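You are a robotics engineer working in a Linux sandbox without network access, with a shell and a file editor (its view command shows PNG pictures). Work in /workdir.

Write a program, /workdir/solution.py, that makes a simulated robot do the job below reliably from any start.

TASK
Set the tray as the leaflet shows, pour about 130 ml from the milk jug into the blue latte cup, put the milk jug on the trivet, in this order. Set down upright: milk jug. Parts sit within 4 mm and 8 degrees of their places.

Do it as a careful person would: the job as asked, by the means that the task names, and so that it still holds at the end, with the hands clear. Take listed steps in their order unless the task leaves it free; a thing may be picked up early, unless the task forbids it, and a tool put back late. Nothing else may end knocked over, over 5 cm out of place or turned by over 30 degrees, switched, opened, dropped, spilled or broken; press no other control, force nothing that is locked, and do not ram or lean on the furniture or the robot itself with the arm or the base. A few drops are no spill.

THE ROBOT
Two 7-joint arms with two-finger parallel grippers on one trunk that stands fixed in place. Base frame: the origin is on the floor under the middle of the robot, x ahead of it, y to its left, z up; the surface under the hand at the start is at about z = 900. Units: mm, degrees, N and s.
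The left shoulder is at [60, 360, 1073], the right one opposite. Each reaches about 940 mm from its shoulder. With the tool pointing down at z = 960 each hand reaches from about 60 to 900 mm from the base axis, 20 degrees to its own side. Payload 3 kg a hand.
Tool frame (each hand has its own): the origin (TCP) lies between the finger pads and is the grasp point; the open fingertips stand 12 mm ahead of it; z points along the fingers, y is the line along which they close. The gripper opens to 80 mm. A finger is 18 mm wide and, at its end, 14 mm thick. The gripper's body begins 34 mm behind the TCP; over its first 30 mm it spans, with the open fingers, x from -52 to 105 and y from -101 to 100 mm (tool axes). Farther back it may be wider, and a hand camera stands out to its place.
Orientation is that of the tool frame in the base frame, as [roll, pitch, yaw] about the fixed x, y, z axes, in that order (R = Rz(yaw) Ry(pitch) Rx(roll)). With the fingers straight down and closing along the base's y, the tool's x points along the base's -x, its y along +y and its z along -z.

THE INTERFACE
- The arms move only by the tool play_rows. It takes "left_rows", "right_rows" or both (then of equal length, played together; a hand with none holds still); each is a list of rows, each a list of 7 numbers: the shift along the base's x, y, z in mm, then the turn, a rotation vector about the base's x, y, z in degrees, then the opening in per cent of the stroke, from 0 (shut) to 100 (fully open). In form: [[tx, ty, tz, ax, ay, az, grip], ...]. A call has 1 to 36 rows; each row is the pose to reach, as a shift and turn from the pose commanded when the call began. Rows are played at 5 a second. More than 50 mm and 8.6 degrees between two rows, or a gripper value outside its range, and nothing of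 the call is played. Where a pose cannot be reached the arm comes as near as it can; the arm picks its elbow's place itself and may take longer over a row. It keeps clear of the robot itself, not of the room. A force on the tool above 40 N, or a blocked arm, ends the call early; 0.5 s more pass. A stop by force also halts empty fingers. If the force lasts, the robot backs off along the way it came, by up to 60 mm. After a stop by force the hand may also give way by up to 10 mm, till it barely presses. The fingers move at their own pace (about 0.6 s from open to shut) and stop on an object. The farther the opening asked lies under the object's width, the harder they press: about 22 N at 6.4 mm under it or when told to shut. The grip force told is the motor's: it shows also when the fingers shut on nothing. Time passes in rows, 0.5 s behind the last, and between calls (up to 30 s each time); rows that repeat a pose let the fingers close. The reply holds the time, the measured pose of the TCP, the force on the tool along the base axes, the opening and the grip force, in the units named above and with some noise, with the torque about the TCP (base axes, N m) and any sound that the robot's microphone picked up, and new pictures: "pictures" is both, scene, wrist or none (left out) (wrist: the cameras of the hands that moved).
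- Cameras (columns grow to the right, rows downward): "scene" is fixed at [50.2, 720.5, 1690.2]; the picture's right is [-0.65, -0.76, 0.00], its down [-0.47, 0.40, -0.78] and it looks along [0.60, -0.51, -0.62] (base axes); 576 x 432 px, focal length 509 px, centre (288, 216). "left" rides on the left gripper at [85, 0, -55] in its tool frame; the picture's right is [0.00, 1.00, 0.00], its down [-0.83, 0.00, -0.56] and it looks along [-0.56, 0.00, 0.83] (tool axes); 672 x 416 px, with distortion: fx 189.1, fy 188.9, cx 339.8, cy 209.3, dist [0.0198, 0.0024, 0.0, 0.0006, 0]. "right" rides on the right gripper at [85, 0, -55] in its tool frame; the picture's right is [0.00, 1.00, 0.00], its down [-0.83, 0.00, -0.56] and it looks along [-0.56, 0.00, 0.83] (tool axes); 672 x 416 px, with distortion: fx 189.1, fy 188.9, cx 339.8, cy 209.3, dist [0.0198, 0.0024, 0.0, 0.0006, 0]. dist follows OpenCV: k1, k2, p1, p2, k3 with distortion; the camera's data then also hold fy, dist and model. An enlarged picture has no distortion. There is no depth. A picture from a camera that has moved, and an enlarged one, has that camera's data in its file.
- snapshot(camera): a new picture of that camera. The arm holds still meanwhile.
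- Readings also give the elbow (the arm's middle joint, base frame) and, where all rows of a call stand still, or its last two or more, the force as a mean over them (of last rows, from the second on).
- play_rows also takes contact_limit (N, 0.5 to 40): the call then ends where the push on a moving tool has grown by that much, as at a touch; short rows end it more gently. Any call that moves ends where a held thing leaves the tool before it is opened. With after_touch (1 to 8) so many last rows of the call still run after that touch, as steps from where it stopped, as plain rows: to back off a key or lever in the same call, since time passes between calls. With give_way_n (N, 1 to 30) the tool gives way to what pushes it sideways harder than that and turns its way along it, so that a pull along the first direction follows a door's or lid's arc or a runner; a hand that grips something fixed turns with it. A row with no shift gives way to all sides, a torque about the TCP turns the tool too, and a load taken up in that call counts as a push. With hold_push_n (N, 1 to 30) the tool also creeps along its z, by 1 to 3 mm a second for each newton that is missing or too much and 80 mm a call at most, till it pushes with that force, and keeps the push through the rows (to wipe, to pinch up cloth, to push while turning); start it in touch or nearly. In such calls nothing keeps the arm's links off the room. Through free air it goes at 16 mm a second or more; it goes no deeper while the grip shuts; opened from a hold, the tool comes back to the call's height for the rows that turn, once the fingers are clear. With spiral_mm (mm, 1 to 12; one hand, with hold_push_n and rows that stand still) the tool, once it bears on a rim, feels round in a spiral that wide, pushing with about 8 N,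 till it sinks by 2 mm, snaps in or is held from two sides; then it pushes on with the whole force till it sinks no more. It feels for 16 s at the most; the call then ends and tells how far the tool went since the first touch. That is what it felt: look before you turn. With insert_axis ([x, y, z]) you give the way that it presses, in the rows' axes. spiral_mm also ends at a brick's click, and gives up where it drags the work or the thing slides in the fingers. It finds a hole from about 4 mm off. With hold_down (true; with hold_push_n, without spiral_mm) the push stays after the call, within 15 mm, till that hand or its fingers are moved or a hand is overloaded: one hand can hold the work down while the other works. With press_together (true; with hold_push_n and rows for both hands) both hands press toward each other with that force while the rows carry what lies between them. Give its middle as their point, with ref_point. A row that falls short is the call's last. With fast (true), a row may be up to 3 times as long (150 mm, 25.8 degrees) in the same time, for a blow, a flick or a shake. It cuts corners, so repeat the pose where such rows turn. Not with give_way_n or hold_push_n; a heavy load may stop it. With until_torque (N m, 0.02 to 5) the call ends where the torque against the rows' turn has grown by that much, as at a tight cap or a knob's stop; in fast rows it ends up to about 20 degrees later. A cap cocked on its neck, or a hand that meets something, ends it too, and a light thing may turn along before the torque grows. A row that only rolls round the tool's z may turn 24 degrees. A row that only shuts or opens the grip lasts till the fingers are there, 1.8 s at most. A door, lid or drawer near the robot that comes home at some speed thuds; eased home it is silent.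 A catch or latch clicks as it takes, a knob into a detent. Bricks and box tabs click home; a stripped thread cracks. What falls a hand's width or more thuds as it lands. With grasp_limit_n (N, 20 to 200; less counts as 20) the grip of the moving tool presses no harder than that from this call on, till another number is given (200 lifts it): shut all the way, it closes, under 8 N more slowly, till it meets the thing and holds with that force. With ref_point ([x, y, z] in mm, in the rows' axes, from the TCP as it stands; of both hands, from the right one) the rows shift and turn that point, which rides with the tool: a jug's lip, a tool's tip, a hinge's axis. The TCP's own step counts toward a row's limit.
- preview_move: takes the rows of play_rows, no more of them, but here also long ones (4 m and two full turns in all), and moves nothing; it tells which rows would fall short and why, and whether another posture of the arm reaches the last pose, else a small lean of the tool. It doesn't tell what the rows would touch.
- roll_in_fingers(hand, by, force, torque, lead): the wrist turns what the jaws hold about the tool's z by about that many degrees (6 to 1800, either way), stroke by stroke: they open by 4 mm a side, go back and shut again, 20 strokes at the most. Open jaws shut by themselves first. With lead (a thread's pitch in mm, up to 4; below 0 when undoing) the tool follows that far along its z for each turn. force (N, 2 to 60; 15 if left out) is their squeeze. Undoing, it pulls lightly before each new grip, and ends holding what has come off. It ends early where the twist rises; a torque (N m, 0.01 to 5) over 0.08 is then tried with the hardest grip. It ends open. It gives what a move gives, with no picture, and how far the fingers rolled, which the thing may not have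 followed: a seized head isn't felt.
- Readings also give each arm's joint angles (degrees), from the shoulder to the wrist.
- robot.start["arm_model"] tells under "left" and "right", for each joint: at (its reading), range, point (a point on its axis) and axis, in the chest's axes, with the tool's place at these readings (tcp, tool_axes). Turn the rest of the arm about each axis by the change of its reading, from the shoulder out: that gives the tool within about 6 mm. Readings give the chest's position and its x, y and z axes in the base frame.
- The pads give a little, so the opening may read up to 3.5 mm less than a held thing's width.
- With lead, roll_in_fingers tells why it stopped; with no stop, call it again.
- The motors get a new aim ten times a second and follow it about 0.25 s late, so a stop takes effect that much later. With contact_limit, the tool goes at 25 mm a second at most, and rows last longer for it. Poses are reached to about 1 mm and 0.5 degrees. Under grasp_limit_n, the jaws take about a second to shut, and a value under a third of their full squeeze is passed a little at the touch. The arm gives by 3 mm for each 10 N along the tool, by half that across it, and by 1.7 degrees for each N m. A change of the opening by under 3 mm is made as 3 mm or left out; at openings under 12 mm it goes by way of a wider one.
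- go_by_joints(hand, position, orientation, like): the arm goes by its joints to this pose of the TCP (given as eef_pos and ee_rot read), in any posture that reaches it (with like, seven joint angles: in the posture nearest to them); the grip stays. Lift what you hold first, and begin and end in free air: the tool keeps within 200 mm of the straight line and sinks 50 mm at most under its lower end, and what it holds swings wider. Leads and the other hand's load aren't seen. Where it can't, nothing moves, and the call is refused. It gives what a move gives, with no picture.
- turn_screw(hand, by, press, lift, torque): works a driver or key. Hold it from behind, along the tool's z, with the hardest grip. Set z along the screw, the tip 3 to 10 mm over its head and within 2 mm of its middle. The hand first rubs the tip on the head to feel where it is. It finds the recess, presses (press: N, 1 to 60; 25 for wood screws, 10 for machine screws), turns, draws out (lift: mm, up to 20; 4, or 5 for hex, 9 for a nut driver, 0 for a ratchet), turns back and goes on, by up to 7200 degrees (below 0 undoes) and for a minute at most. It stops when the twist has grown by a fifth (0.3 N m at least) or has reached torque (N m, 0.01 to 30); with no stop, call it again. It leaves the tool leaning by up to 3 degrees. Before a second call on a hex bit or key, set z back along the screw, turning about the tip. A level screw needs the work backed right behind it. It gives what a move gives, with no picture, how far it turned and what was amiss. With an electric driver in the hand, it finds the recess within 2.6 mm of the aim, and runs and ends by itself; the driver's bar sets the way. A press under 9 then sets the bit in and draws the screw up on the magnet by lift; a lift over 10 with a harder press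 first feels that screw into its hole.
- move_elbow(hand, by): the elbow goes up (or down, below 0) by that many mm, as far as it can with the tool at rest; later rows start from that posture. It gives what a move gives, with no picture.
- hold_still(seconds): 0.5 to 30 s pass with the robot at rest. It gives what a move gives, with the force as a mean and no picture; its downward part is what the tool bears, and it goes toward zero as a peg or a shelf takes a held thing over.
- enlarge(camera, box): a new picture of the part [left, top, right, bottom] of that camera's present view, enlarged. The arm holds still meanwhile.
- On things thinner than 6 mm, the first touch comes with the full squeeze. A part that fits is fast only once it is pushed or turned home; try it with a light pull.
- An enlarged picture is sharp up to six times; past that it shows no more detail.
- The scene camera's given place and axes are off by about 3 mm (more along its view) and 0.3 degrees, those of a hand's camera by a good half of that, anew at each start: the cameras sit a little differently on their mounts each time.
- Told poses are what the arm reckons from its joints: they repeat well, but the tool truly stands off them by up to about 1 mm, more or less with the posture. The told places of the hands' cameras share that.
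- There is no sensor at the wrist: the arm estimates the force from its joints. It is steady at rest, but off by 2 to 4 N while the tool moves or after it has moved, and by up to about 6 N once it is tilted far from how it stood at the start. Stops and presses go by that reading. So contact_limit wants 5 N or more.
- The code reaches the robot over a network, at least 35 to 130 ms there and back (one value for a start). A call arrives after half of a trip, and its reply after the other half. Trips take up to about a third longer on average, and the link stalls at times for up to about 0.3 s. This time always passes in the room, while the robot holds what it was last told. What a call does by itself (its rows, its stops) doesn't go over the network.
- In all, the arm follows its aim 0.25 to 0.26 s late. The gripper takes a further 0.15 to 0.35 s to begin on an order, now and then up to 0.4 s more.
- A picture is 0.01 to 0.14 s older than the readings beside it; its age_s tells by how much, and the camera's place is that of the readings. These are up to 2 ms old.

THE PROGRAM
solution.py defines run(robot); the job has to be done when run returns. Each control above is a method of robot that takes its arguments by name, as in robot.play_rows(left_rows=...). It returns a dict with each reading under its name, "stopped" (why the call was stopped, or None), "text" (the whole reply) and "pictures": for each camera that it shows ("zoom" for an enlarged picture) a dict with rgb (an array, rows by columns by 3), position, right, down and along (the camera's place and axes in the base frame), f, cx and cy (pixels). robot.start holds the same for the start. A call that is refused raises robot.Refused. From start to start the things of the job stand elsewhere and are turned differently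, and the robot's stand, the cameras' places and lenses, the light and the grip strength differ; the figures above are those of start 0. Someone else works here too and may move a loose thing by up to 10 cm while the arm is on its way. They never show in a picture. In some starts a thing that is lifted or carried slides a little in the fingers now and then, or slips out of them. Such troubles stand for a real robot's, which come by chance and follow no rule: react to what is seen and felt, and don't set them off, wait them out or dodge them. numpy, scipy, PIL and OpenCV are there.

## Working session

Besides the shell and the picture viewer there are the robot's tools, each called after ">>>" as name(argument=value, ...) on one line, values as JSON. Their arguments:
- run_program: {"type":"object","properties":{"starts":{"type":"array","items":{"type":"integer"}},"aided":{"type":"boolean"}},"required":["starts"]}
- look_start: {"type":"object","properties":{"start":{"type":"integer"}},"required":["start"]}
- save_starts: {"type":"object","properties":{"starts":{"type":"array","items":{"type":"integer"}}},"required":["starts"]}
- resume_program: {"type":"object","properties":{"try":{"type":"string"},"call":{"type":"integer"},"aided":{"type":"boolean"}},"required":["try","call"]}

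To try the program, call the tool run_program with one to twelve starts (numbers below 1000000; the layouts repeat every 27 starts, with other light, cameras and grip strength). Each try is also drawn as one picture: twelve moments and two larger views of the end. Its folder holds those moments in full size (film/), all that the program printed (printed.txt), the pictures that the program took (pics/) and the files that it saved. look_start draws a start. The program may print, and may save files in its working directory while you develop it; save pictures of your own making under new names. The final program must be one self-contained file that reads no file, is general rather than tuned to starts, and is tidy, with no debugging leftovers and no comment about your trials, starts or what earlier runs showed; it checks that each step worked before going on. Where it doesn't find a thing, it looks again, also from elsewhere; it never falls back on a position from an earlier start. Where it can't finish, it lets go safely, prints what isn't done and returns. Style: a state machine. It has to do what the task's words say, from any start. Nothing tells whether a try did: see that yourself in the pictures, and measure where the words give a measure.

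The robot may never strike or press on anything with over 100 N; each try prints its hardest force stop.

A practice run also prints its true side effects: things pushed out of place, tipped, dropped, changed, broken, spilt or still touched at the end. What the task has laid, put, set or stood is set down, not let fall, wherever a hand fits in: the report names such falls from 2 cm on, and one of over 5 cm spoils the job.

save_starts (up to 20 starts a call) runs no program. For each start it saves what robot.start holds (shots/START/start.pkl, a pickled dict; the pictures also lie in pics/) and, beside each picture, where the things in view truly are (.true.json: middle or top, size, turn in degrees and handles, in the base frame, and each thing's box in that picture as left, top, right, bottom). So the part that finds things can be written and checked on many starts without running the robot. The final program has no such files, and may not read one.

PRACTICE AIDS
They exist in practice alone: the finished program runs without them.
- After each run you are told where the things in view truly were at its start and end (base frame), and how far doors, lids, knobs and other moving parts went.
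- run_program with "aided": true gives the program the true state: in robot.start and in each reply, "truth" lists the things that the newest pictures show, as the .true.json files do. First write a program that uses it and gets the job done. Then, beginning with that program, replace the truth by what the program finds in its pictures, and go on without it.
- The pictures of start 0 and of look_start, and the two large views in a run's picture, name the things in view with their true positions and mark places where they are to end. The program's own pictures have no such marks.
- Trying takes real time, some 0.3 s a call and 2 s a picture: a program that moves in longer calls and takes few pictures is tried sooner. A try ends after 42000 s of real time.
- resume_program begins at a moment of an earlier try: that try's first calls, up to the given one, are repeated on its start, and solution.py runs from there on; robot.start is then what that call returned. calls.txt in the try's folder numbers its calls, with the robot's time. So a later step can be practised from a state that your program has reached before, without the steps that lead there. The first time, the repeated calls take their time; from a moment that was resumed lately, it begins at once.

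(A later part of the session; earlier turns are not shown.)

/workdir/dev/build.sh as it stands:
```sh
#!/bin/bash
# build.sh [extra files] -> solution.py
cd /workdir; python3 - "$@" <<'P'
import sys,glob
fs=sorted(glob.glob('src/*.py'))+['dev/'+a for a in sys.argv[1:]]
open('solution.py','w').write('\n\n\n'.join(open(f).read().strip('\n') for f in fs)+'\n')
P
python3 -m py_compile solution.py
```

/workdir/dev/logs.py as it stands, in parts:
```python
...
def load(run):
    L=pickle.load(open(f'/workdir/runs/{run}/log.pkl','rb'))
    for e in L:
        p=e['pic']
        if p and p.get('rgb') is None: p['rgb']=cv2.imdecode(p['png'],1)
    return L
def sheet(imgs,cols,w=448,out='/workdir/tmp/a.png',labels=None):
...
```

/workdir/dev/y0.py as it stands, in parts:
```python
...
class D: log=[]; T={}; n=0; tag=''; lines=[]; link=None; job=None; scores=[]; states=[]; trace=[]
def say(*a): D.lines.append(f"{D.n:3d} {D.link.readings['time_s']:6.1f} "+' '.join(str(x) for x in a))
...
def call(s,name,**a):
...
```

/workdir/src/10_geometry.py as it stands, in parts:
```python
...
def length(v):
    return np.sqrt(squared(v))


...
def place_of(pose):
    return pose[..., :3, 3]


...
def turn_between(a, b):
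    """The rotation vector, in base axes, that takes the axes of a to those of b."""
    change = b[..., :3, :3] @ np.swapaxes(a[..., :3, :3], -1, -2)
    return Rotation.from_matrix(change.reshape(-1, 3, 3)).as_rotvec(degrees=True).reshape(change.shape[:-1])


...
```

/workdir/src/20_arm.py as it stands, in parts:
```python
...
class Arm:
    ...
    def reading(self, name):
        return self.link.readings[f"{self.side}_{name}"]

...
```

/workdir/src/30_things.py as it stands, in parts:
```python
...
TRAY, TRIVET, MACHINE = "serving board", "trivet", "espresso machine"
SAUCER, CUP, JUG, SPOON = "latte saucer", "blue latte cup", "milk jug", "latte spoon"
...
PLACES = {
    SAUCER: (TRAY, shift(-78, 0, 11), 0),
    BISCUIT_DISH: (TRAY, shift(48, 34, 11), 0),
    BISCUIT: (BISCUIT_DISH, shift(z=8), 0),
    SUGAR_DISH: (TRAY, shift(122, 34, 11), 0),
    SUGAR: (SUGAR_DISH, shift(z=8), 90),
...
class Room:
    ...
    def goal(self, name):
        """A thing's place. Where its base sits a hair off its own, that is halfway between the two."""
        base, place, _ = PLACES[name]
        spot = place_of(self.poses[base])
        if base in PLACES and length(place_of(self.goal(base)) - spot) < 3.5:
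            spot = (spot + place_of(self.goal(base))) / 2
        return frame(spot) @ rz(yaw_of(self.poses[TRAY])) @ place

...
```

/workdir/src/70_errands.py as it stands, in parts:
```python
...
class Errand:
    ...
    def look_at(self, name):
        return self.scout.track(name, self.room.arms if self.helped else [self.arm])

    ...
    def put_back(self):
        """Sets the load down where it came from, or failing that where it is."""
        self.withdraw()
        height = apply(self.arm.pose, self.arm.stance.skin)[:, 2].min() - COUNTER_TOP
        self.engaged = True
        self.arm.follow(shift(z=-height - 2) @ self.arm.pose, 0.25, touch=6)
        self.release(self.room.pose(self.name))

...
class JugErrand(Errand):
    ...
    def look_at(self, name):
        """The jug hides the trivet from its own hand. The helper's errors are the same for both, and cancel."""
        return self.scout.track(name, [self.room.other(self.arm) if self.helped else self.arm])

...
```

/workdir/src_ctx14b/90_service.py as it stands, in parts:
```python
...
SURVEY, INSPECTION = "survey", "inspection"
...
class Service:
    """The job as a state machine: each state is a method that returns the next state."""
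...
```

```bash
cd /workdir && cat > dev/y6.py <<'EOF'
# only survey + saucer + cup; the cup is carried several times, and the fingers are loosened on purpose on the way
_init=Service.__init__
D.cycles=[[150,95],[135,80],[120,60],[108,30]]; D.marks=[]
def init(s,robot):
    _init(s,robot); s.given_up={TRIVET,INSPECTION,*[n for n in PLACES if n not in(SAUCER,CUP)]}
Service.__init__=init
Service.finish=lambda s: None
_take=Service.take
def take(s):
    if s.step==CUP: D.marks=D.cycles.pop(0) if D.cycles else []; s.setbacks[CUP]=0 if D.marks else s.setbacks[CUP]
    return _take(s)
Service.take=take
_sd=Service.set_down
def set_down(s):
    if s.step==CUP and D.cycles:
        D.marks=[]; s.errand.put_back(); s.errand.look_at(CUP); return s.choose_step
    return _sd(s)
Service.set_down=set_down
_play=Arm.play
def play(s,poses,**o):
    if s.held==CUP and D.marks and D.tag!='take':
        d=length((place_of(poses@s.in_hand)-place_of(D.job.room.goal(CUP)))[:,:2]); k=np.flatnonzero(d<D.marks[0]+8)
        if len(k):
            k=k[0]; m=D.marks.pop(0); poses=np.concatenate([poses,[poses[-1]]*max(k+7-len(poses),1)]); now=s.pose
            grip=np.zeros((len(poses),1)); grip[k:k+3]=15.5
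            rows=np.concatenate([place_of(poses)-place_of(now),turn_between(now,poses),grip],1)
            r=s.link.call('play_rows',**{f'{s.side}_rows':rows.round(3).tolist()},**o)
            say('  LOOSENED at',m,'rows',d.round(),'k',k,'z %.0f'%(place_of(poses[k]@s.in_hand)[2]-900),'o',s.opening,'F',s.reading('contact_force')); return r['stopped']
    return _play(s,poses,**o)
Arm.play=play
EOF
bash dev/build.sh y0.py y6.py
```

```text
(no output)
```

>>> run_program(starts=[11,4,10,26], aided=true)

```text
start 11: the program ran to its end; ended at 1627 s after 592 calls; force stops 0; side effects: spilled 22 ml or g; something was spilt; picture: runs/048_start11/film.png
truly, at the start (base frame, mm): serving board middle [505.0, 110.0, 908.0], turned -90.0 degrees; latte saucer middle [593.0, -165.0, 920.0], turned -89.0 degrees; blue latte cup middle [676.0, 184.0, 932.0], turned 110.0 degrees; biscuit dish middle [646.0, -293.0, 921.0], turned -113.0 degrees; sugar dish middle [427.0, -400.0, 915.0], turned -40.0 degrees; almond biscuit middle [589.0, -406.0, 915.0], turned 78.0 degrees; sugar lump middle [514.0, -269.0, 918.0], turned 162.0 degrees; latte spoon middle [473.0, -198.0, 923.0], turned -89.0 degrees; milk jug middle [665.0, 36.0, 955.0], turned -118.0 degrees; trivet middle [794.0, -143.0, 904.0], turned 27.0 degrees; dose dial middle [793.0, 181.0, 1176.0], turned to 60.0 degrees (shut 0.0, open 60.0); program button middle [799.0, 136.0, 1180.0], slid to -0.0 (shut 0.0, open 2.0); grind button middle [796.0, 224.0, 1168.0], slid to -0.0 (shut 0.0, open 2.0); power button middle [802.0, 224.0, 1192.0], slid to -0.0 (shut 0.0, open 2.0); one-cup button middle [799.0, 105.0, 1180.0], slid to -0.0 (shut 0.0, open 2.0); two-cup button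 middle [799.0, 74.0, 1180.0], slid to -0.0 (shut 0.0, open 2.0)
truly, at the end (base frame, mm): serving board middle [505.0, 110.0, 908.0], turned -90.0 degrees; latte saucer middle [505.0, 188.0, 921.0], turned -43.0 degrees; blue latte cup middle [629.0, 220.0, 930.0], turned 105.0 degrees; biscuit dish middle [646.0, -293.0, 921.0], turned -113.0 degrees; sugar dish middle [427.0, -400.0, 915.0], turned -40.0 degrees; almond biscuit middle [589.0, -406.0, 914.0], turned 78.0 degrees; sugar lump middle [514.0, -269.0, 918.0], turned 162.0 degrees; latte spoon middle [473.0, -198.0, 923.0], turned -89.0 degrees; milk jug middle [665.0, 36.0, 955.0], turned -118.0 degrees; trivet middle [794.0, -143.0, 904.0], turned 27.0 degrees; crockery board middle [555.0, -238.0, 909.0], turned -89.0 degrees; two-cup button middle [799.0, 74.0, 1180.0], slid to -0.0 (shut 0.0, open 2.0); one-cup button middle [799.0, 105.0, 1180.0], slid to -0.0 (shut 0.0, open 2.0)
truly, parts that move: dose dial turns from 0 (shut) to 60 (open) degrees: 60 at the start, 60 to 60 on the way, 60 at the end; program button slides from 0 (shut) to 2 (open) mm: -0 at the start, -0 to -0 on the way, -0 at the end; grind button slides from 0 (shut) to 2 (open) mm: -0 at the start, -0 to -0 on the way, -0 at the end; power button slides from 0 (shut) to 2 (open) mm: -0 at the start, -0 to -0 on the way, -0 at the end; one-cup button slides from 0 (shut) to 2 (open) mm: -0 at the start, -0 to -0 on the way, -0 at the end; two-cup button slides from 0 (shut) to 2 (open) mm: -0 at the start, -0 to -0 on the way, -0 at the end; steam wand turns from 0 (shut) to 45 (open) degrees: -0 at the start, -0 to -0 on the way, -0 at the end; steam dial turns from 0 (shut) to 60 (open) degrees: 0 at the start, 0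 to 0 on the way, 0 at the end
blue latte cup: the blue latte cup has shifted in the fingers
blue latte cup: the blue latte cup has shifted in the fingers
blue latte cup: the blue latte cup has shifted in the fingers
blue latte cup: the blue latte cup is not in the fingers
blue latte cup: the blue latte cup has shifted in the fingers
blue latte cup: the blue latte cup is not where it was
blue latte cup: there is no way to take the blue latte cup
blue latte cup: the blue latte cup is not where it was
blue latte cup: can't find the blue latte cup
blue latte cup: the blue latte cup is not where it was
blue latte cup: there is no way to take the blue latte cup
blue latte cup: the blue latte cup is not where it was
blue latte cup: there is no way to take the blue latte cup
blue latte cup: the blue latte cup is not where it was
blue latte cup: can't find the blue latte cup
Not done: the biscuit dish is not in its place; the almond biscuit is not in its place; the sugar dish is not in its place; the sugar lump is not in its place; the latte spoon is not in its place; the blue latte cup is not in its place; the milk jug is not in its place; the milk is not poured

start 4: the program ran to its end; ended at 1522 s after 622 calls; force stops 0; side effects: portafilter tipped; spilled 15 ml or g; portafilter was pushed out of place; portafilter was dropped, not set down; something was spilt; picture: runs/048_start4/film.png
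truly, at the start (base frame, mm): serving board middle [545.0, 176.0, 908.0], turned -89.0 degrees; latte saucer middle [648.0, -140.0, 920.0], turned -159.0 degrees; blue latte cup middle [725.0, 233.0, 932.0], turned 106.0 degrees; biscuit dish middle [656.0, -269.0, 921.0], turned -85.0 degrees; sugar dish middle [569.0, -327.0, 919.0], turned 155.0 degrees; almond biscuit middle [680.0, -346.0, 920.0], turned -93.0 degrees; sugar lump middle [514.0, -99.0, 918.0], turned 118.0 degrees; latte spoon middle [493.0, -185.0, 923.0], turned -85.0 degrees; milk jug middle [715.0, 86.0, 955.0], turned -118.0 degrees; trivet middle [856.0, -96.0, 904.0], turned 101.0 degrees; dose dial middle [843.0, 231.0, 1176.0], turned to 60.0 degrees (shut 0.0, open 60.0); power button middle [852.0, 274.0, 1192.0], slid to -0.0 (shut 0.0, open 2.0); grind button middle [846.0, 274.0, 1168.0], slid to -0.0 (shut 0.0, open 2.0); program button middle [849.0, 186.0, 1180.0], slid to -0.0 (shut 0.0, open 2.0); one-cup button middle [849.0, 155.0, 1180.0], slid to -0.0 (shut 0.0, open 2.0); two-cup button middle [849.0, 124.0, 1180.0], slid to -0.0 (shut 0.0, open 2.0)
truly, at the end (base frame, mm): serving board middle [545.0, 176.0, 908.0], turned -89.0 degrees; latte saucer middle [543.0, 254.0, 921.0], turned -106.0 degrees; blue latte cup middle [663.0, 226.0, 936.0], turned -115.0 degrees; biscuit dish middle [655.0, -269.0, 921.0], turned -85.0 degrees; sugar dish middle [569.0, -327.0, 919.0], turned 155.0 degrees; almond biscuit middle [680.0, -346.0, 920.0], turned -93.0 degrees; sugar lump middle [513.0, -99.0, 918.0], turned 118.0 degrees; latte spoon middle [493.0, -185.0, 923.0], turned -85.0 degrees; milk jug middle [715.0, 83.0, 955.0], turned -120.0 degrees; trivet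 middle [856.0, -96.0, 904.0], turned 101.0 degrees; crockery board middle [578.0, -217.0, 909.0], turned -85.0 degrees
truly, parts that move: dose dial turns from 0 (shut) to 60 (open) degrees: 60 at the start, 60 to 60 on the way, 60 at the end; power button slides from 0 (shut) to 2 (open) mm: -0 at the start, -0 to -0 on the way, -0 at the end; grind button slides from 0 (shut) to 2 (open) mm: -0 at the start, -0 to -0 on the way, -0 at the end; program button slides from 0 (shut) to 2 (open) mm: -0 at the start, -0 to -0 on the way, -0 at the end; one-cup button slides from 0 (shut) to 2 (open) mm: -0 at the start, -0 to -0 on the way, -0 at the end; two-cup button slides from 0 (shut) to 2 (open) mm: -0 at the start, -0 to -0 on the way, -0 at the end; steam dial turns from 0 (shut) to 60 (open) degrees: 0 at the start, 0 to 0 on the way, -0 at the end; steam wand turns from 0 (shut) to 45 (open) degrees: -0 at the start, -0 to -0 on the way, -0 at the end
latte saucer: the right arm was stopped: stopped in row 4 (right hand): the held thing left the tool; the commanded pose is now the measured one
latte saucer: the right arm was stopped: stopped in row 4 (right hand): the held thing left the tool; the commanded pose is now the measured one
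blue latte cup: the blue latte cup has shifted in the fingers
blue latte cup: there is no way to the place of the blue latte cup
blue latte cup: there is no way to the place of the blue latte cup
blue latte cup: there is no way to the place of the blue latte cup
blue latte cup: the blue latte cup has shifted in the fingers
blue latte cup: the blue latte cup has shifted in the fingers
blue latte cup: the blue latte cup is not in the fingers
blue latte cup: the blue latte cup has shifted in the fingers
blue latte cup: the blue latte cup has shifted in the fingers
blue latte cup: the blue latte cup has shifted in the fingers
blue latte cup: the blue latte cup has shifted in the fingers
blue latte cup: the blue latte cup is not where it was
blue latte cup: can't find the blue latte cup
blue latte cup: can't find the blue latte cup
blue latte cup: can't find the blue latte cup
blue latte cup: can't find the blue latte cup
blue latte cup: can't find the blue latte cup
blue latte cup: can't find the blue latte cup
Not done: the biscuit dish is not in its place; the almond biscuit is not in its place; the sugar dish is not in its place; the sugar lump is not in its place; the latte spoon is not in its place; the blue latte cup is not in its place; the milk jug is not in its place; the milk is not poured

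start 10: the program ran to its end; ended at 524 s after 218 calls; force stops 0; side effects: none; picture: runs/048_start10/film.png
truly, at the start (base frame, mm): serving board middle [594.0, 177.0, 908.0], turned -89.0 degrees; latte saucer middle [649.0, -128.0, 920.0], turned -91.0 degrees; blue latte cup middle [776.0, 234.0, 932.0], turned 110.0 degrees; biscuit dish middle [738.0, -270.0, 918.0], turned -131.0 degrees; sugar dish middle [537.0, -361.0, 916.0], turned 170.0 degrees; almond biscuit middle [639.0, -251.0, 920.0], turned 165.0 degrees; sugar lump middle [545.0, -249.0, 918.0], turned 81.0 degrees; latte spoon middle [528.0, -158.0, 923.0], turned -91.0 degrees; milk jug middle [765.0, 86.0, 955.0], turned -118.0 degrees; trivet middle [855.0, -115.0, 904.0], turned 169.0 degrees; crockery board middle [610.0, -199.0, 909.0], turned -91.0 degrees; dose dial middle [893.0, 231.0, 1176.0], turned to 60.0 degrees (shut 0.0, open 60.0); grind button middle [896.0, 274.0, 1168.0], slid to -0.0 (shut 0.0, open 2.0); power button middle [902.0, 274.0, 1192.0], slid to -0.0 (shut 0.0, open 2.0); program button middle [899.0, 186.0, 1180.0], slid to -0.0 (shut 0.0, open 2.0); one-cup button middle [899.0, 155.0, 1180.0], slid to -0.0 (shut 0.0, open 2.0)
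truly, at the end (base frame, mm): serving board middle [594.0, 177.0, 908.0], turned -89.0 degrees; latte saucer middle [592.0, 255.0, 921.0], turned -50.0 degrees; blue latte cup middle [785.0, 227.0, 932.0], turned 171.0 degrees; biscuit dish middle [738.0, -270.0, 918.0], turned -131.0 degrees; sugar dish middle [537.0, -361.0, 916.0], turned 170.0 degrees; almond biscuit middle [639.0, -251.0, 920.0], turned 165.0 degrees; sugar lump middle [545.0, -249.0, 918.0], turned 81.0 degrees; latte spoon middle [528.0, -158.0, 923.0], turned -91.0 degrees; milk jug middle [769.0, 85.0, 955.0], turned -117.0 degrees; trivet middle [855.0, -115.0, 904.0], turned 169.0 degrees
truly, parts that move: dose dial turns from 0 (shut) to 60 (open) degrees: 60 at the start, 60 to 60 on the way, 60 at the end; grind button slides from 0 (shut) to 2 (open) mm: -0 at the start, -0 to -0 on the way, -0 at the end; power button slides from 0 (shut) to 2 (open) mm: -0 at the start, -0 to -0 on the way, -0 at the end; program button slides from 0 (shut) to 2 (open) mm: -0 at the start, -0 to -0 on the way, -0 at the end; one-cup button slides from 0 (shut) to 2 (open) mm: -0 at the start, -0 to -0 on the way, -0 at the end; two-cup button slides from 0 (shut) to 2 (open) mm: -0 at the start, -0 to -0 on the way, -0 at the end; steam wand turns from 0 (shut) to 45 (open) degrees: -0 at the start, -0 to -0 on the way, -0 at the end; steam dial turns from 0 (shut) to 60 (open) degrees: 0 at the start, 0 to 0 on the way, 0 at the end
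blue latte cup: the blue latte cup has shifted in the fingers
blue latte cup: the blue latte cup has shifted in the fingers
blue latte cup: the blue latte cup has shifted in the fingers
blue latte cup: the blue latte cup has shifted in the fingers
blue latte cup: the blue latte cup is not where it was
blue latte cup: there is no way to take the blue latte cup
blue latte cup: there is no way to take the blue latte cup
blue latte cup: there is no way to take the blue latte cup
blue latte cup: there is no way to take the blue latte cup
blue latte cup: there is no way to take the blue latte cup
blue latte cup: there is no way to take the blue latte cup
Not done: the biscuit dish is not in its place; the almond biscuit is not in its place; the sugar dish is not in its place; the sugar lump is not in its place; the latte spoon is not in its place; the blue latte cup is not in its place; the milk jug is not in its place; the milk is not poured

start 26: the program ran to its end; ended at 926 s after 356 calls; force stops 0; side effects: spilled 30 ml or g; something was spilt; picture: runs/048_start26/film.png
truly, at the start (base frame, mm): serving board middle [591.0, 231.0, 908.0], turned -91.0 degrees; latte saucer middle [675.0, -81.0, 920.0], turned -90.0 degrees; blue latte cup middle [776.0, 284.0, 932.0], turned 110.0 degrees; biscuit dish middle [618.0, -284.0, 921.0], turned 96.0 degrees; sugar dish middle [510.0, -265.0, 916.0], turned 73.0 degrees; almond biscuit middle [712.0, -305.0, 920.0], turned 101.0 degrees; sugar lump middle [496.0, -62.0, 908.0], turned 64.0 degrees; latte spoon middle [555.0, -112.0, 923.0], turned -90.0 degrees; milk jug middle [768.0, 128.0, 955.0], turned -114.0 degrees; trivet middle [881.0, -46.0, 904.0], turned 42.0 degrees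; crockery board middle [637.0, -153.0, 909.0], turned -90.0 degrees; dose dial middle [893.0, 281.0, 1176.0], turned to 60.0 degrees (shut 0.0, open 60.0); power button middle [902.0, 324.0, 1192.0], slid to -0.0 (shut 0.0, open 2.0); grind button middle [896.0, 324.0, 1168.0], slid to -0.0 (shut 0.0, open 2.0); program button middle [899.0, 236.0, 1180.0], slid to -0.0 (shut 0.0, open 2.0); one-cup button middle [899.0, 205.0, 1180.0], slid to -0.0 (shut 0.0, open 2.0)
truly, at the end (base frame, mm): serving board middle [591.0, 231.0, 908.0], turned -91.0 degrees; latte saucer middle [567.0, 320.0, 926.0], turned -85.0 degrees; blue latte cup middle [674.0, 215.0, 948.0], turned -104.0 degrees; biscuit dish middle [618.0, -284.0, 921.0], turned 96.0 degrees; sugar dish middle [510.0, -265.0, 916.0], turned 73.0 degrees; almond biscuit middle [712.0, -305.0, 920.0], turned 101.0 degrees; sugar lump middle [496.0, -62.0, 908.0], turned 64.0 degrees; latte spoon middle [555.0, -112.0, 923.0], turned -90.0 degrees; milk jug middle [768.0, 128.0, 955.0], turned -114.0 degrees; trivet middle [881.0, -46.0, 904.0], turned 42.0 degrees; grind button middle [896.0, 324.0, 1168.0], slid to -0.0 (shut 0.0, open 2.0); dose dial middle [893.0, 281.0, 1176.0], turned to 60.0 degrees (shut 0.0, open 60.0); power button middle [902.0, 324.0, 1192.0], slid to -0.0 (shut 0.0, open 2.0); two-cup button middle [899.0, 174.0, 1180.0], slid to -0.0 (shut 0.0, open 2.0); one-cup button middle [899.0, 205.0, 1180.0], slid to -0.0 (shut 0.0, open 2.0); program button middle [899.0, 236.0, 1180.0], slid to -0.0 (shut 0.0, open 2.0)
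truly, parts that move: dose dial turns from 0 (shut) to 60 (open) degrees: 60 at the start, 60 to 60 on the way, 60 at the end; power button slides from 0 (shut) to 2 (open) mm: -0 at the start, -0 to -0 on the way, -0 at the end; grind button slides from 0 (shut) to 2 (open) mm: -0 at the start, -0 to -0 on the way, -0 at the end; program button slides from 0 (shut) to 2 (open) mm: -0 at the start, -0 to -0 on the way, -0 at the end; one-cup button slides from 0 (shut) to 2 (open) mm: -0 at the start, -0 to -0 on the way, -0 at the end; two-cup button slides from 0 (shut) to 2 (open) mm: -0 at the start, -0 to -0 on the way, -0 at the end; steam wand turns from 0 (shut) to 45 (open) degrees: -0 at the start, -0 to -0 on the way, -0 at the end; top coffee cabinet drawer slides from 0 (shut) to 475 (open) mm: 0 at the start, 0 to 0 on the way, 0 at the end
blue latte cup: the blue latte cup has shifted in the fingers
blue latte cup: the blue latte cup has shifted in the fingers
blue latte cup: the blue latte cup has shifted in the fingers
blue latte cup: the blue latte cup has shifted in the fingers
blue latte cup: the left arm was stopped: stopped in row 21 (left hand): the held thing left the tool; the commanded pose is now the measured one
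blue latte cup: there is no way to take the blue latte cup
blue latte cup: the blue latte cup has shifted in the fingers
blue latte cup: the blue latte cup has shifted in the fingers
blue latte cup: the left arm fell short
blue latte cup: the left arm fell short
blue latte cup: the blue latte cup is not where it was
blue latte cup: the blue latte cup has shifted in the fingers
blue latte cup: the blue latte cup has shifted in the fingers
blue latte cup: the latte saucer is not where it was
blue latte cup: the blue latte cup has shifted in the fingers
Not done: the biscuit dish is not in its place; the almond biscuit is not in its place; the sugar dish is not in its place; the sugar lump is not in its place; the latte spoon is not in its place; the blue latte cup is not in its place; the milk jug is not in its place; the milk is not poured
```

```bash
cd /workdir && for n in 11 10; do echo == $n; awk '/approach cup/{f=1} f' runs/048_start$n/dev.txt | grep -v "track tray\|track saucer" | sed 's/  */ /g; s/True [0-9./]* //' | cut -c1-135 | head -62; done
```

```text
== 11
 98 150.3 approach cup right o 23.9 q [ 37 32 33 94 -50 67 20]
102 162.3 #67 track cup r moved 1.0 err [1.2 1.5 0.6] tilt 0.3/0 yaw -2.0 
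104 164.7 #68 track cup r moved 1.4 err [0.2 0.6 0.4] tilt 0.2/0 yaw -2.0 
104 164.7 take cup right o 34.0 q [ 34 54 30 55 -49 84 -50]
109 172.1 #69 track cup r moved 1.5 err [-0. 1.4 0.3] tilt 0.4/0 yaw -2.9 held o=6.0
109 172.1 carry cup right o 6.0 q [ 32 55 28 57 -50 80 -48]
110 176.2 LOOSENED at 150 rows [173. 168. 162. 157. 153.] k 3 z 5 o 6.0 F [-0.3, 1.4, 0.6]
111 176.2 #70 track cup r moved 7.1 err [-1.8 -0.7 0.3] tilt 0.8/1 yaw 5.4 held o=6.0
111 176.2 SETBACK the blue latte cup has shifted in the fingers 
111 176.2 recover cup right o 6.0 q [ 32 52 28 62 -49 80 -43]
112 176.2 #71 track cup r moved 0.0 err [-1.8 -0.7 0.3] tilt 0.8/1 yaw 5.5 held o=6.0
112 176.2 search cup right o 6.0 q [ 32 52 28 62 -49 80 -43]
112 176.2 carry cup right o 6.0 q [ 32 52 28 62 -49 80 -43]
114 179.6 #72 track cup r moved 0.4 err [-1.9 -0.2 0.9] tilt 0.5/1 yaw 5.5 held o=6.0
116 182.0 #73 track cup r moved 0.5 err [-2.4 0.5 0. ] tilt 0.6/1 yaw 5.2 held o=6.0
118 184.6 #74 track cup r moved 0.2 err [-2.3 0.2 0.6] tilt 0.4/1 yaw 5.3 held o=6.0
119 188.2 LOOSENED at 95 rows [101. 96. 90. 86. 82.] k 0 z 37 o 6.0 F [-1.3, 1.9, -1.8]
120 188.2 #75 track cup r moved 0.3 err [-2.2 -0.1 0.3] tilt 0.4/0 yaw 5.5 held o=6.0
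122 190.8 #76 track cup r moved 0.3 err [-2.1 -0.2 0.3] tilt 0.2/1 yaw 5.9 held o=6.0
124 193.9 #77 track cup r moved 0.4 err [-2.3 0.8 0.5] tilt 0.6/1 yaw 5.7 held o=6.0
126 196.3 #78 track cup r moved 0.4 err [-2.2 0.1 0.3] tilt 0.2/1 yaw 5.0 held o=6.0
128 198.5 #79 track cup r moved 0.2 err [-2.1 0.3 1. ] tilt 0.5/1 yaw 5.3 held o=6.0
134 213.0 #80 track cup r moved 1.3 err [-2.2 -1. 0. ] tilt 0.3/0 yaw 5.5 
134 213.0 approach cup right o 33.8 q [ 34 54 30 53 -49 85 -49]
136 217.0 #81 track cup r moved 0.8 err [-2.6 -0.4 0.3] tilt 0.2/0 yaw 5.4 
136 217.0 take cup right o 33.8 q [ 33 53 30 56 -50 84 -49]
141 224.3 #82 track cup r moved 1.0 err [-1.1 0.1 0.9] tilt 0.8/1 yaw 4.2 held o=6.0
141 224.3 carry cup right o 6.0 q [ 31 54 29 60 -50 78 -48]
143 227.0 #83 track cup r moved 3.3 err [-2.9 -0.8 2.1] tilt 1.4/2 yaw 2.1 held o=5.5
144 231.0 LOOSENED at 135 rows [148. 143. 141. 136. 132.] k 2 z 12 o 4.6 F [-0.5, 0.9, 1.5]
145 231.0 #84 track cup r moved 8.0 err [ 9. 0.2 12.3] tilt 5.4/3 yaw -61.8 held o=4.6
145 231.0 SETBACK the blue latte cup has shifted in the fingers 
145 231.0 recover cup right o 4.6 q [ 33 50 29 64 -48 82 -40]
146 231.0 #85 track cup r moved 0.4 err [ 9.2 0.3 12.1] tilt 5.4/3 yaw -61.7 held o=4.6
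146 231.0 search cup right o 4.6 q [ 33 50 29 64 -48 82 -40]
146 231.0 carry cup right o 4.6 q [ 33 50 29 64 -48 82 -40]
148 234.8 #86 track cup r moved 14.5 err [14.3 0.3 2.2] tilt 3.8/4 yaw -57.8 held o=4.6
148 234.8 SETBACK the blue latte cup has shifted in the fingers 
148 234.8 recover cup right o 4.6 q [ 31 45 30 72 -49 78 -40]
149 234.8 #87 track cup r moved 1.3 err [14.8 0.9 1.6] tilt 3.7/4 yaw -57.1 held o=4.6
149 234.8 search cup right o 4.6 q [ 31 45 30 72 -49 78 -40]
149 234.8 carry cup right o 4.6 q [ 31 45 30 72 -49 78 -40]
151 238.2 #88 track cup r moved 1.2 err [16.6 2.1 1.7] tilt 3.1/3 yaw -60.2 held o=4.6
152 242.2 TRUTH MOVED saucer [506.0, 188.0, 921.0] [510.0, 188.0, 931.0] yaw -42.0 -44.0 tilt 20
152 242.2 LOOSENED at 80 rows [108. 107. 102. 96. 91. 87. 85.] k 5 z 38 o 0.0 F [-1.1, 1.5, -0.3]
152 242.2 SETBACK the blue latte cup is not in the fingers 
152 242.2 recover cup right o 0.0 q [ 27 38 35 81 -49 75 -44]
153 243.9 search cup right o 34.0 q [ 27 38 35 81 -49 75 -44]
159 248.5 #92 spot cup True 0.72* 0.03! | 0.72* err [-0.2 1.5 0.3] tilt 4.7/5 yaw 0.1 cpu 8.1
159 248.5 approach cup left o 80.0 q [ -8 -14 6 106 1 89 -3]
163 266.8 #93 track cup l moved 1.4 err [-0.1 0.2 0.5] tilt 4.4/5 yaw -0.2 
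165 269.2 #94 track cup l moved 0.9 err [ 0.4 0.1 -0.3] tilt 4.3/5 yaw -1.7 
165 269.2 take cup left o 33.8 q [ 3 12 24 112 -16 62 30]
170 277.8 TRUTH MOVED saucer [509.0, 187.0, 930.0] [507.0, 187.0, 926.0] yaw -44.0 -42.0 tilt 10
171 277.8 #95 track cup l moved 2.5 err [-0.8 -1.3 0.6] tilt 4.4/5 yaw 6.5 held o=5.5
171 277.8 carry cup left o 5.5 q [ 3 15 24 116 -18 55 29]
172 281.3 LOOSENED at 120 rows [90. 90. 88. 86. 84. 81. 79. 77. 76.] k 0 z 27 o 3.9 F [-0.4, -1.8, -3.0]
173 281.3 #96 track cup l False 0.30/0.02/0.36/0.07 moved 0.0 err [ 2.1 -1.6 14.5] tilt 4.1/5 yaw -5.2 held o=3.9
174 284.9 TRUTH MOVED saucer [508.0, 187.0, 928.0] [510.0, 187.0, 931.0] yaw -42.0 -43.0 tilt 20
174 284.9 LOOSENED at 60 rows [75. 74. 72. 70. 68. 65. 63. 62. 61.] k 4 z 37 o 4.4 F [0.4, -1.9, -1.6]
175 284.9 #97 track cup l False 0.36/0.06/0.41/0.10 moved 0.0 err [-1. -2.2 19.6] tilt 2.7/1 yaw -6.2 held o=4.4
177 288.0 #98 track cup l False 0.33/0.04/0.37/0.07 moved 0.0 err [-0.9 -1.2 19.6] tilt 2.3/1 yaw -5.7 held o=4.4
== 10
101 159.3 approach cup left o 23.9 q [ 30 1 -2 133 -38 49 19]
105 178.3 #68 track cup l moved 0.6 err [-0.3 -0.1 0.3] tilt 0.1/0 yaw 0.1 
107 181.8 #69 track cup l moved 0.3 err [-0.1 0.2 0.4] tilt 0.2/0 yaw 0.1 
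107 181.8 take cup left o 34.0 q [ 16 19 -6 111 31 31 100]
112 189.2 #70 track cup l moved 2.3 err [0.3 1.1 0.9] tilt 0.1/1 yaw -1.6 held o=5.7
112 189.2 carry cup left o 5.7 q [ 16 26 -4 108 33 28 99]
114 191.9 #71 track cup l moved 0.5 err [-0.5 0.2 0.7] tilt 0.4/1 yaw -0.6 held o=5.7
115 196.2 LOOSENED at 150 rows [167. 162. 157. 152. 149.] k 2 z 5 o 5.9 F [1.9, 1.2, 2.8]
116 196.2 #72 track cup l moved 6.0 err [-0.3 0.4 -0.1] tilt 1.3/2 yaw -1.2 held o=5.9
116 196.2 SETBACK the blue latte cup has shifted in the fingers 
116 196.2 recover cup left o 5.9 q [ 16 20 -2 117 35 26 93]
117 196.2 #73 track cup l moved 0.1 err [-0.4 0.3 -0.1] tilt 1.4/2 yaw -1.1 held o=5.9
117 196.2 search cup left o 5.9 q [ 16 20 -2 117 35 26 93]
117 196.2 carry cup left o 5.9 q [ 16 20 -2 117 35 26 93]
119 199.7 #74 track cup l moved 0.1 err [-0. 0.8 0.4] tilt 1.0/1 yaw -0.4 held o=5.9
121 202.3 #75 track cup l moved 0.5 err [0.1 0.3 0.6] tilt 1.1/1 yaw -0.1 held o=5.9
122 206.4 LOOSENED at 95 rows [118. 117. 112. 108. 105. 102.] k 5 z 38 o 4.6 F [1.4, 1.2, 1.3]
123 206.4 #76 track cup l True 0.27/-0.01/0.42/0.10 moved 16.4 err [ 9.1 -1.6 22.3] tilt 14.8/0 yaw -68.8 held o=4.6
123 206.4 SETBACK the blue latte cup has shifted in the fingers 
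123 206.4 recover cup left o 4.6 q [ 14 9 -2 126 35 30 87]
124 206.4 #77 track cup l moved 4.8 err [11.1 0.4 24. ] tilt 17.6/0 yaw -68.0 held o=4.6
124 206.4 search cup left o 4.6 q [ 14 9 -2 126 35 30 87]
124 206.4 carry cup left o 4.6 q [ 14 9 -2 126 35 30 87]
126 211.0 #78 track cup l False 0.34/0.04/0.40/0.08 moved 0.0 err [19.5 -2.1 30.2] tilt 17.9/11 yaw -71.0 held o=4.4
128 214.5 #79 track cup l False 0.32/0.03/0.41/0.08 moved 0.0 err [19.3 -2.7 29.9] tilt 17.9/11 yaw -70.9 held o=4.4
130 218.0 #80 track cup l False 0.32/0.03/0.41/0.07 moved 0.0 err [19.8 -1.6 30.2] tilt 17.3/11 yaw -70.8 held o=4.4
132 221.5 #81 track cup l moved 12.0 err [15.9 4.8 37.2] tilt 28.7/11 yaw -57.6 held o=4.4
132 221.5 SETBACK the blue latte cup has shifted in the fingers 
132 221.5 recover cup left o 4.4 q [ 13 -28 -3 142 21 48 102]
133 221.5 #82 track cup l moved 0.4 err [15.8 4.6 37.2] tilt 28.8/11 yaw -57.6 held o=4.4
133 221.5 search cup left o 4.4 q [ 13 -28 -3 142 21 48 102]
133 221.5 carry cup left o 4.4 q [ 13 -28 -3 142 21 48 102]
135 225.3 #83 track cup l False 0.36/0.04/0.37/0.07 moved 0.0 err [16.3 4.6 36.3] tilt 28.8/11 yaw -57.6 held o=4.4
137 228.0 #84 track cup l moved 4.1 err [14.5 3.6 34.5] tilt 28.2/11 yaw -59.4 held o=4.4
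137 228.0 SETBACK the blue latte cup has shifted in the fingers 
137 228.0 recover cup left o 4.4 q [ 12 -36 -2 140 19 58 105]
138 228.0 #85 track cup l False 0.39/0.07/0.41/0.10 moved 0.0 err [14.5 3.6 35.5] tilt 28.2/11 yaw -59.4 held o=4.4
151 323.3 TRUTH MOVED jug [765.0, 86.0, 955.0] [768.0, 85.0, 955.0] yaw -118.0 -117.0 tilt 0
152 324.4 stopped: stopped in row 2 (left hand): the force on the tool changed by as much as was asked; the commanded pose now lies on 
154 327.4 search cup left o 34.4 q [ 37 24 -30 105 -117 -1 -68]
159 332.3 #89 spot cup True 0.55! | 0.62! err [18.7 13.6 0.3] tilt 0.6/0 yaw -88.3 cpu 2.1
164 352.2 approach cup left o 34.4 q [ -9 -49 0 131 0 98 -9]
166 359.4 #90 track cup l moved 0.8 err [-0.6 -0.4 0.5] tilt 0.4/0 yaw 0.1 
166 359.4 SETBACK the blue latte cup is not where it was 
166 359.4 recover cup left o 34.4 q [-16 7 24 117 18 42 83]
166 359.4 search cup left o 34.4 q [-16 7 24 117 18 42 83]
168 366.5 SETBACK there is no way to take the blue latte cup 
168 366.5 recover cup
168 366.5 search cup
174 378.9 #94 spot cup True 0.64* 0.00! | 0.69* err [-0.4 -0.4 0.9] tilt 0.1/0 yaw -0.2 cpu 5.4
178 398.1 SETBACK there is no way to take the blue latte cup 
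178 398.1 recover cup
178 398.1 search cup
184 410.5 #98 spot cup True 0.59* 0.00! | 0.69* err [-0.6 -0.4 0.9] tilt 0.2/0 yaw -0.1 cpu 5.6
188 430.0 SETBACK there is no way to take the blue latte cup 
188 430.0 recover cup
188 430.0 search cup
194 442.1 #102 spot cup True 0.55* 0.00! | 0.69* err [-0.4 -0.3 0.9] tilt 0.2/0 yaw -0.1 cpu 5.4
198 461.6 SETBACK there is no way to take the blue latte cup 
198 461.6 recover cup
198 461.6 search cup
204 473.7 #106 spot cup True 0.51* 0.00! | 0.69* err [-0.4 -0.4 0.8] tilt 0.2/0 yaw -0.1 cpu 5.3
```

```bash
cd /workdir && cat dev/ov.py dev/b2.py | head -80; cat dev/logs.py | head -30
```

```text
# ov.py RUN thing idx... : truth (red) and later belief (green) on the pictures
from b2 import *
L=load(sys.argv[1]); n=NAME[sys.argv[2]]; ims=[]; lab=[]
for i in map(int,sys.argv[3:]):
    e=L[i]; T={}
    for f in L[:i+1]: T.update(things(f))
    j=i+1
    while j<len(L)-1 and L[j]['call']==L[j-1]['call']+1 and L[j]['hand']!=e['hand'] and L[j]['tag']==e['tag']: j+=1
    B=L[min(j,len(L)-1)]['beliefs'].get(n)
    ims.append(overlay(view_of(e),LOOKS[n],[true_pose(T[n])]+([B] if B is not None else []),solids=blinds_of(e,n))); lab.append(f"{i} {e['hand']} {e['tag']}")
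sheet(ims,min(len(ims),4),w=440,labels=lab)
# offline access to src/*.py and the y0 logs
import glob,sys,pickle,json,os
sys.path.insert(0,'/workdir/dev')
for f in sorted(glob.glob('/workdir/src/*.py')): exec(compile(open(f).read(),f,'exec'))
from logs import load,sheet
np.set_printoptions(precision=2,suppress=True,linewidth=200)
SIZE_Z={TRAY:16,TRIVET:8,SAUCER:21,BISCUIT_DISH:22,SUGAR_DISH:19,BISCUIT:19,SUGAR:16,SPOON:8,CUP:65,JUG:110}
OFFX={CUP:17.5,JUG:11.3}
NAME={'tray':TRAY,'trivet':TRIVET,'saucer':SAUCER,'green':BISCUIT_DISH,'blue':SUGAR_DISH,'biscuit':BISCUIT,'lump':SUGAR,'spoon':SPOON,'cup':CUP,'jug':JUG}
def things(e):
    tr=e.get('truth') or []
    return {t['name']:t for t in (tr['things'] if isinstance(tr,dict) else tr)}
def true_pose(t): return frame(t['centre'])@rz(t['yaw'])@shift(-OFFX.get(t['name'],0),0,-SIZE_Z[t['name']]/2)
def tool_of(e):
    s,h=e['state'],e['hand']
    return frame(s[h+'_eef_pos'],Rotation.from_euler('xyz',s[h+'_ee_rot'],degrees=True).as_matrix())
import types
_START=pickle.load(open('/workdir/shots/0/start.pkl','rb'))
def other_blinds(e):
    link=types.SimpleNamespace(readings={**_START,**e['state']})
    return Arm(link,'left' if e['hand']=='right' else 'right').blinds()
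def view_of(e):
    v=View(e['pic'],tool_of(e),e['state'][e['hand']+'_opening'],e['offset'],e['white'],other_blinds(e)); v.raw=e['pic']['rgb']; return v
def blinds_of(e,name):
    return [s.placed(P) for n,P in e['beliefs'].items() if n not in(name,PLACES.get(name,(None,))[0]) for s in SHAPES[n]]
def overlay(v,look,poses,size=440,solids=(),margin=1.15,around=None,gamma=0.65):
    poses=np.reshape(poses,(-1,4,4))
    u=v.project(look.seen_from(poses[:1],v.eye)[0][0] if around is None else around); lo,hi=u.min(0),u.max(0); c=(lo+hi)/2; k=size/max((hi-lo).max()*margin,20)
    M=np.array([[k,0,size/2-k*c[0]],[0,k,size/2-k*c[1]]]); im=cv2.warpAffine((255*(v.raw/255)**gamma).astype(np.uint8),M,(size,size),flags=cv2.INTER_CUBIC)
    for P,col in zip(poses,((255,0,0),(0,255,0),(255,255,0))):
        p,a,w=look.seen_from(P[None],v.eye); ok=(w[0]>0.05)&v.shows(p[0],solids); u=v.project(p[0])
        for q in u[ok]: cv2.circle(im,tuple(((M[:,:2]@q+M[:,2])*16).astype(int)),20,col,-1,cv2.LINE_AA,4)
    return im
import pickle,cv2,numpy as np,sys
def load(run):
    L=pickle.load(open(f'/workdir/runs/{run}/log.pkl','rb'))
    for e in L:
        p=e['pic']
        if p and p.get('rgb') is None: p['rgb']=cv2.imdecode(p['png'],1)
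    return L
def sheet(imgs,cols,w=448,out='/workdir/tmp/a.png',labels=None):
    ims=[]
    for i,im in enumerate(imgs):
        im=np.clip(im,0,255).astype(np.uint8)
        if im.ndim==2: im=np.dstack([im]*3)
        im=cv2.resize(im,(w,round(w*imgs[0].shape[0]/imgs[0].shape[1])),interpolation=cv2.INTER_AREA if im.shape[1]>w else cv2.INTER_LINEAR).copy()
        if labels: cv2.putText(im,str(labels[i]),(3,13),0,0.45,(255,255,0),1)
        ims.append(im)
    while len(ims)%cols: ims.append(0*ims[0])
    cv2.imwrite(out,np.vstack([np.hstack(ims[i:i+cols]) for i in range(0,len(ims),cols)])[...,::-1])
if __name__=='__main__':
    L=load(sys.argv[1]); idx=[int(a) for a in sys.argv[3:]]
    if not idx: print([(i,e['hand'][0],e['tag']) for i,e in enumerate(L)])
    else: sheet([L[i]['pic']['rgb'] for i in idx],int(sys.argv[2]),w=min(672,1800//int(sys.argv[2])),labels=[f"{i} {L[i]['hand']} {L[i]['tag']}" for i in idx])
```

```bash
cd /workdir && cat > tmp/k3.py <<'EOF'
import sys; sys.path.insert(0,'/workdir/dev')
from logs import *
ims=[];lab=[]
for a in sys.argv[2:]:
    run,idx=a.split(':'); L=load(run)
    for i in map(int,idx.split(',')): ims.append(255*(L[i]['pic']['rgb']/255)**0.7); lab.append(f'{run} {i}')
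sheet(ims,int(sys.argv[1]),w=min(600,1800//int(sys.argv[1])),labels=lab)
EOF
python3 tmp/k3.py 3 048_start10:70,75,76 048_start11:82,83,84
```

```text
(no output)
```

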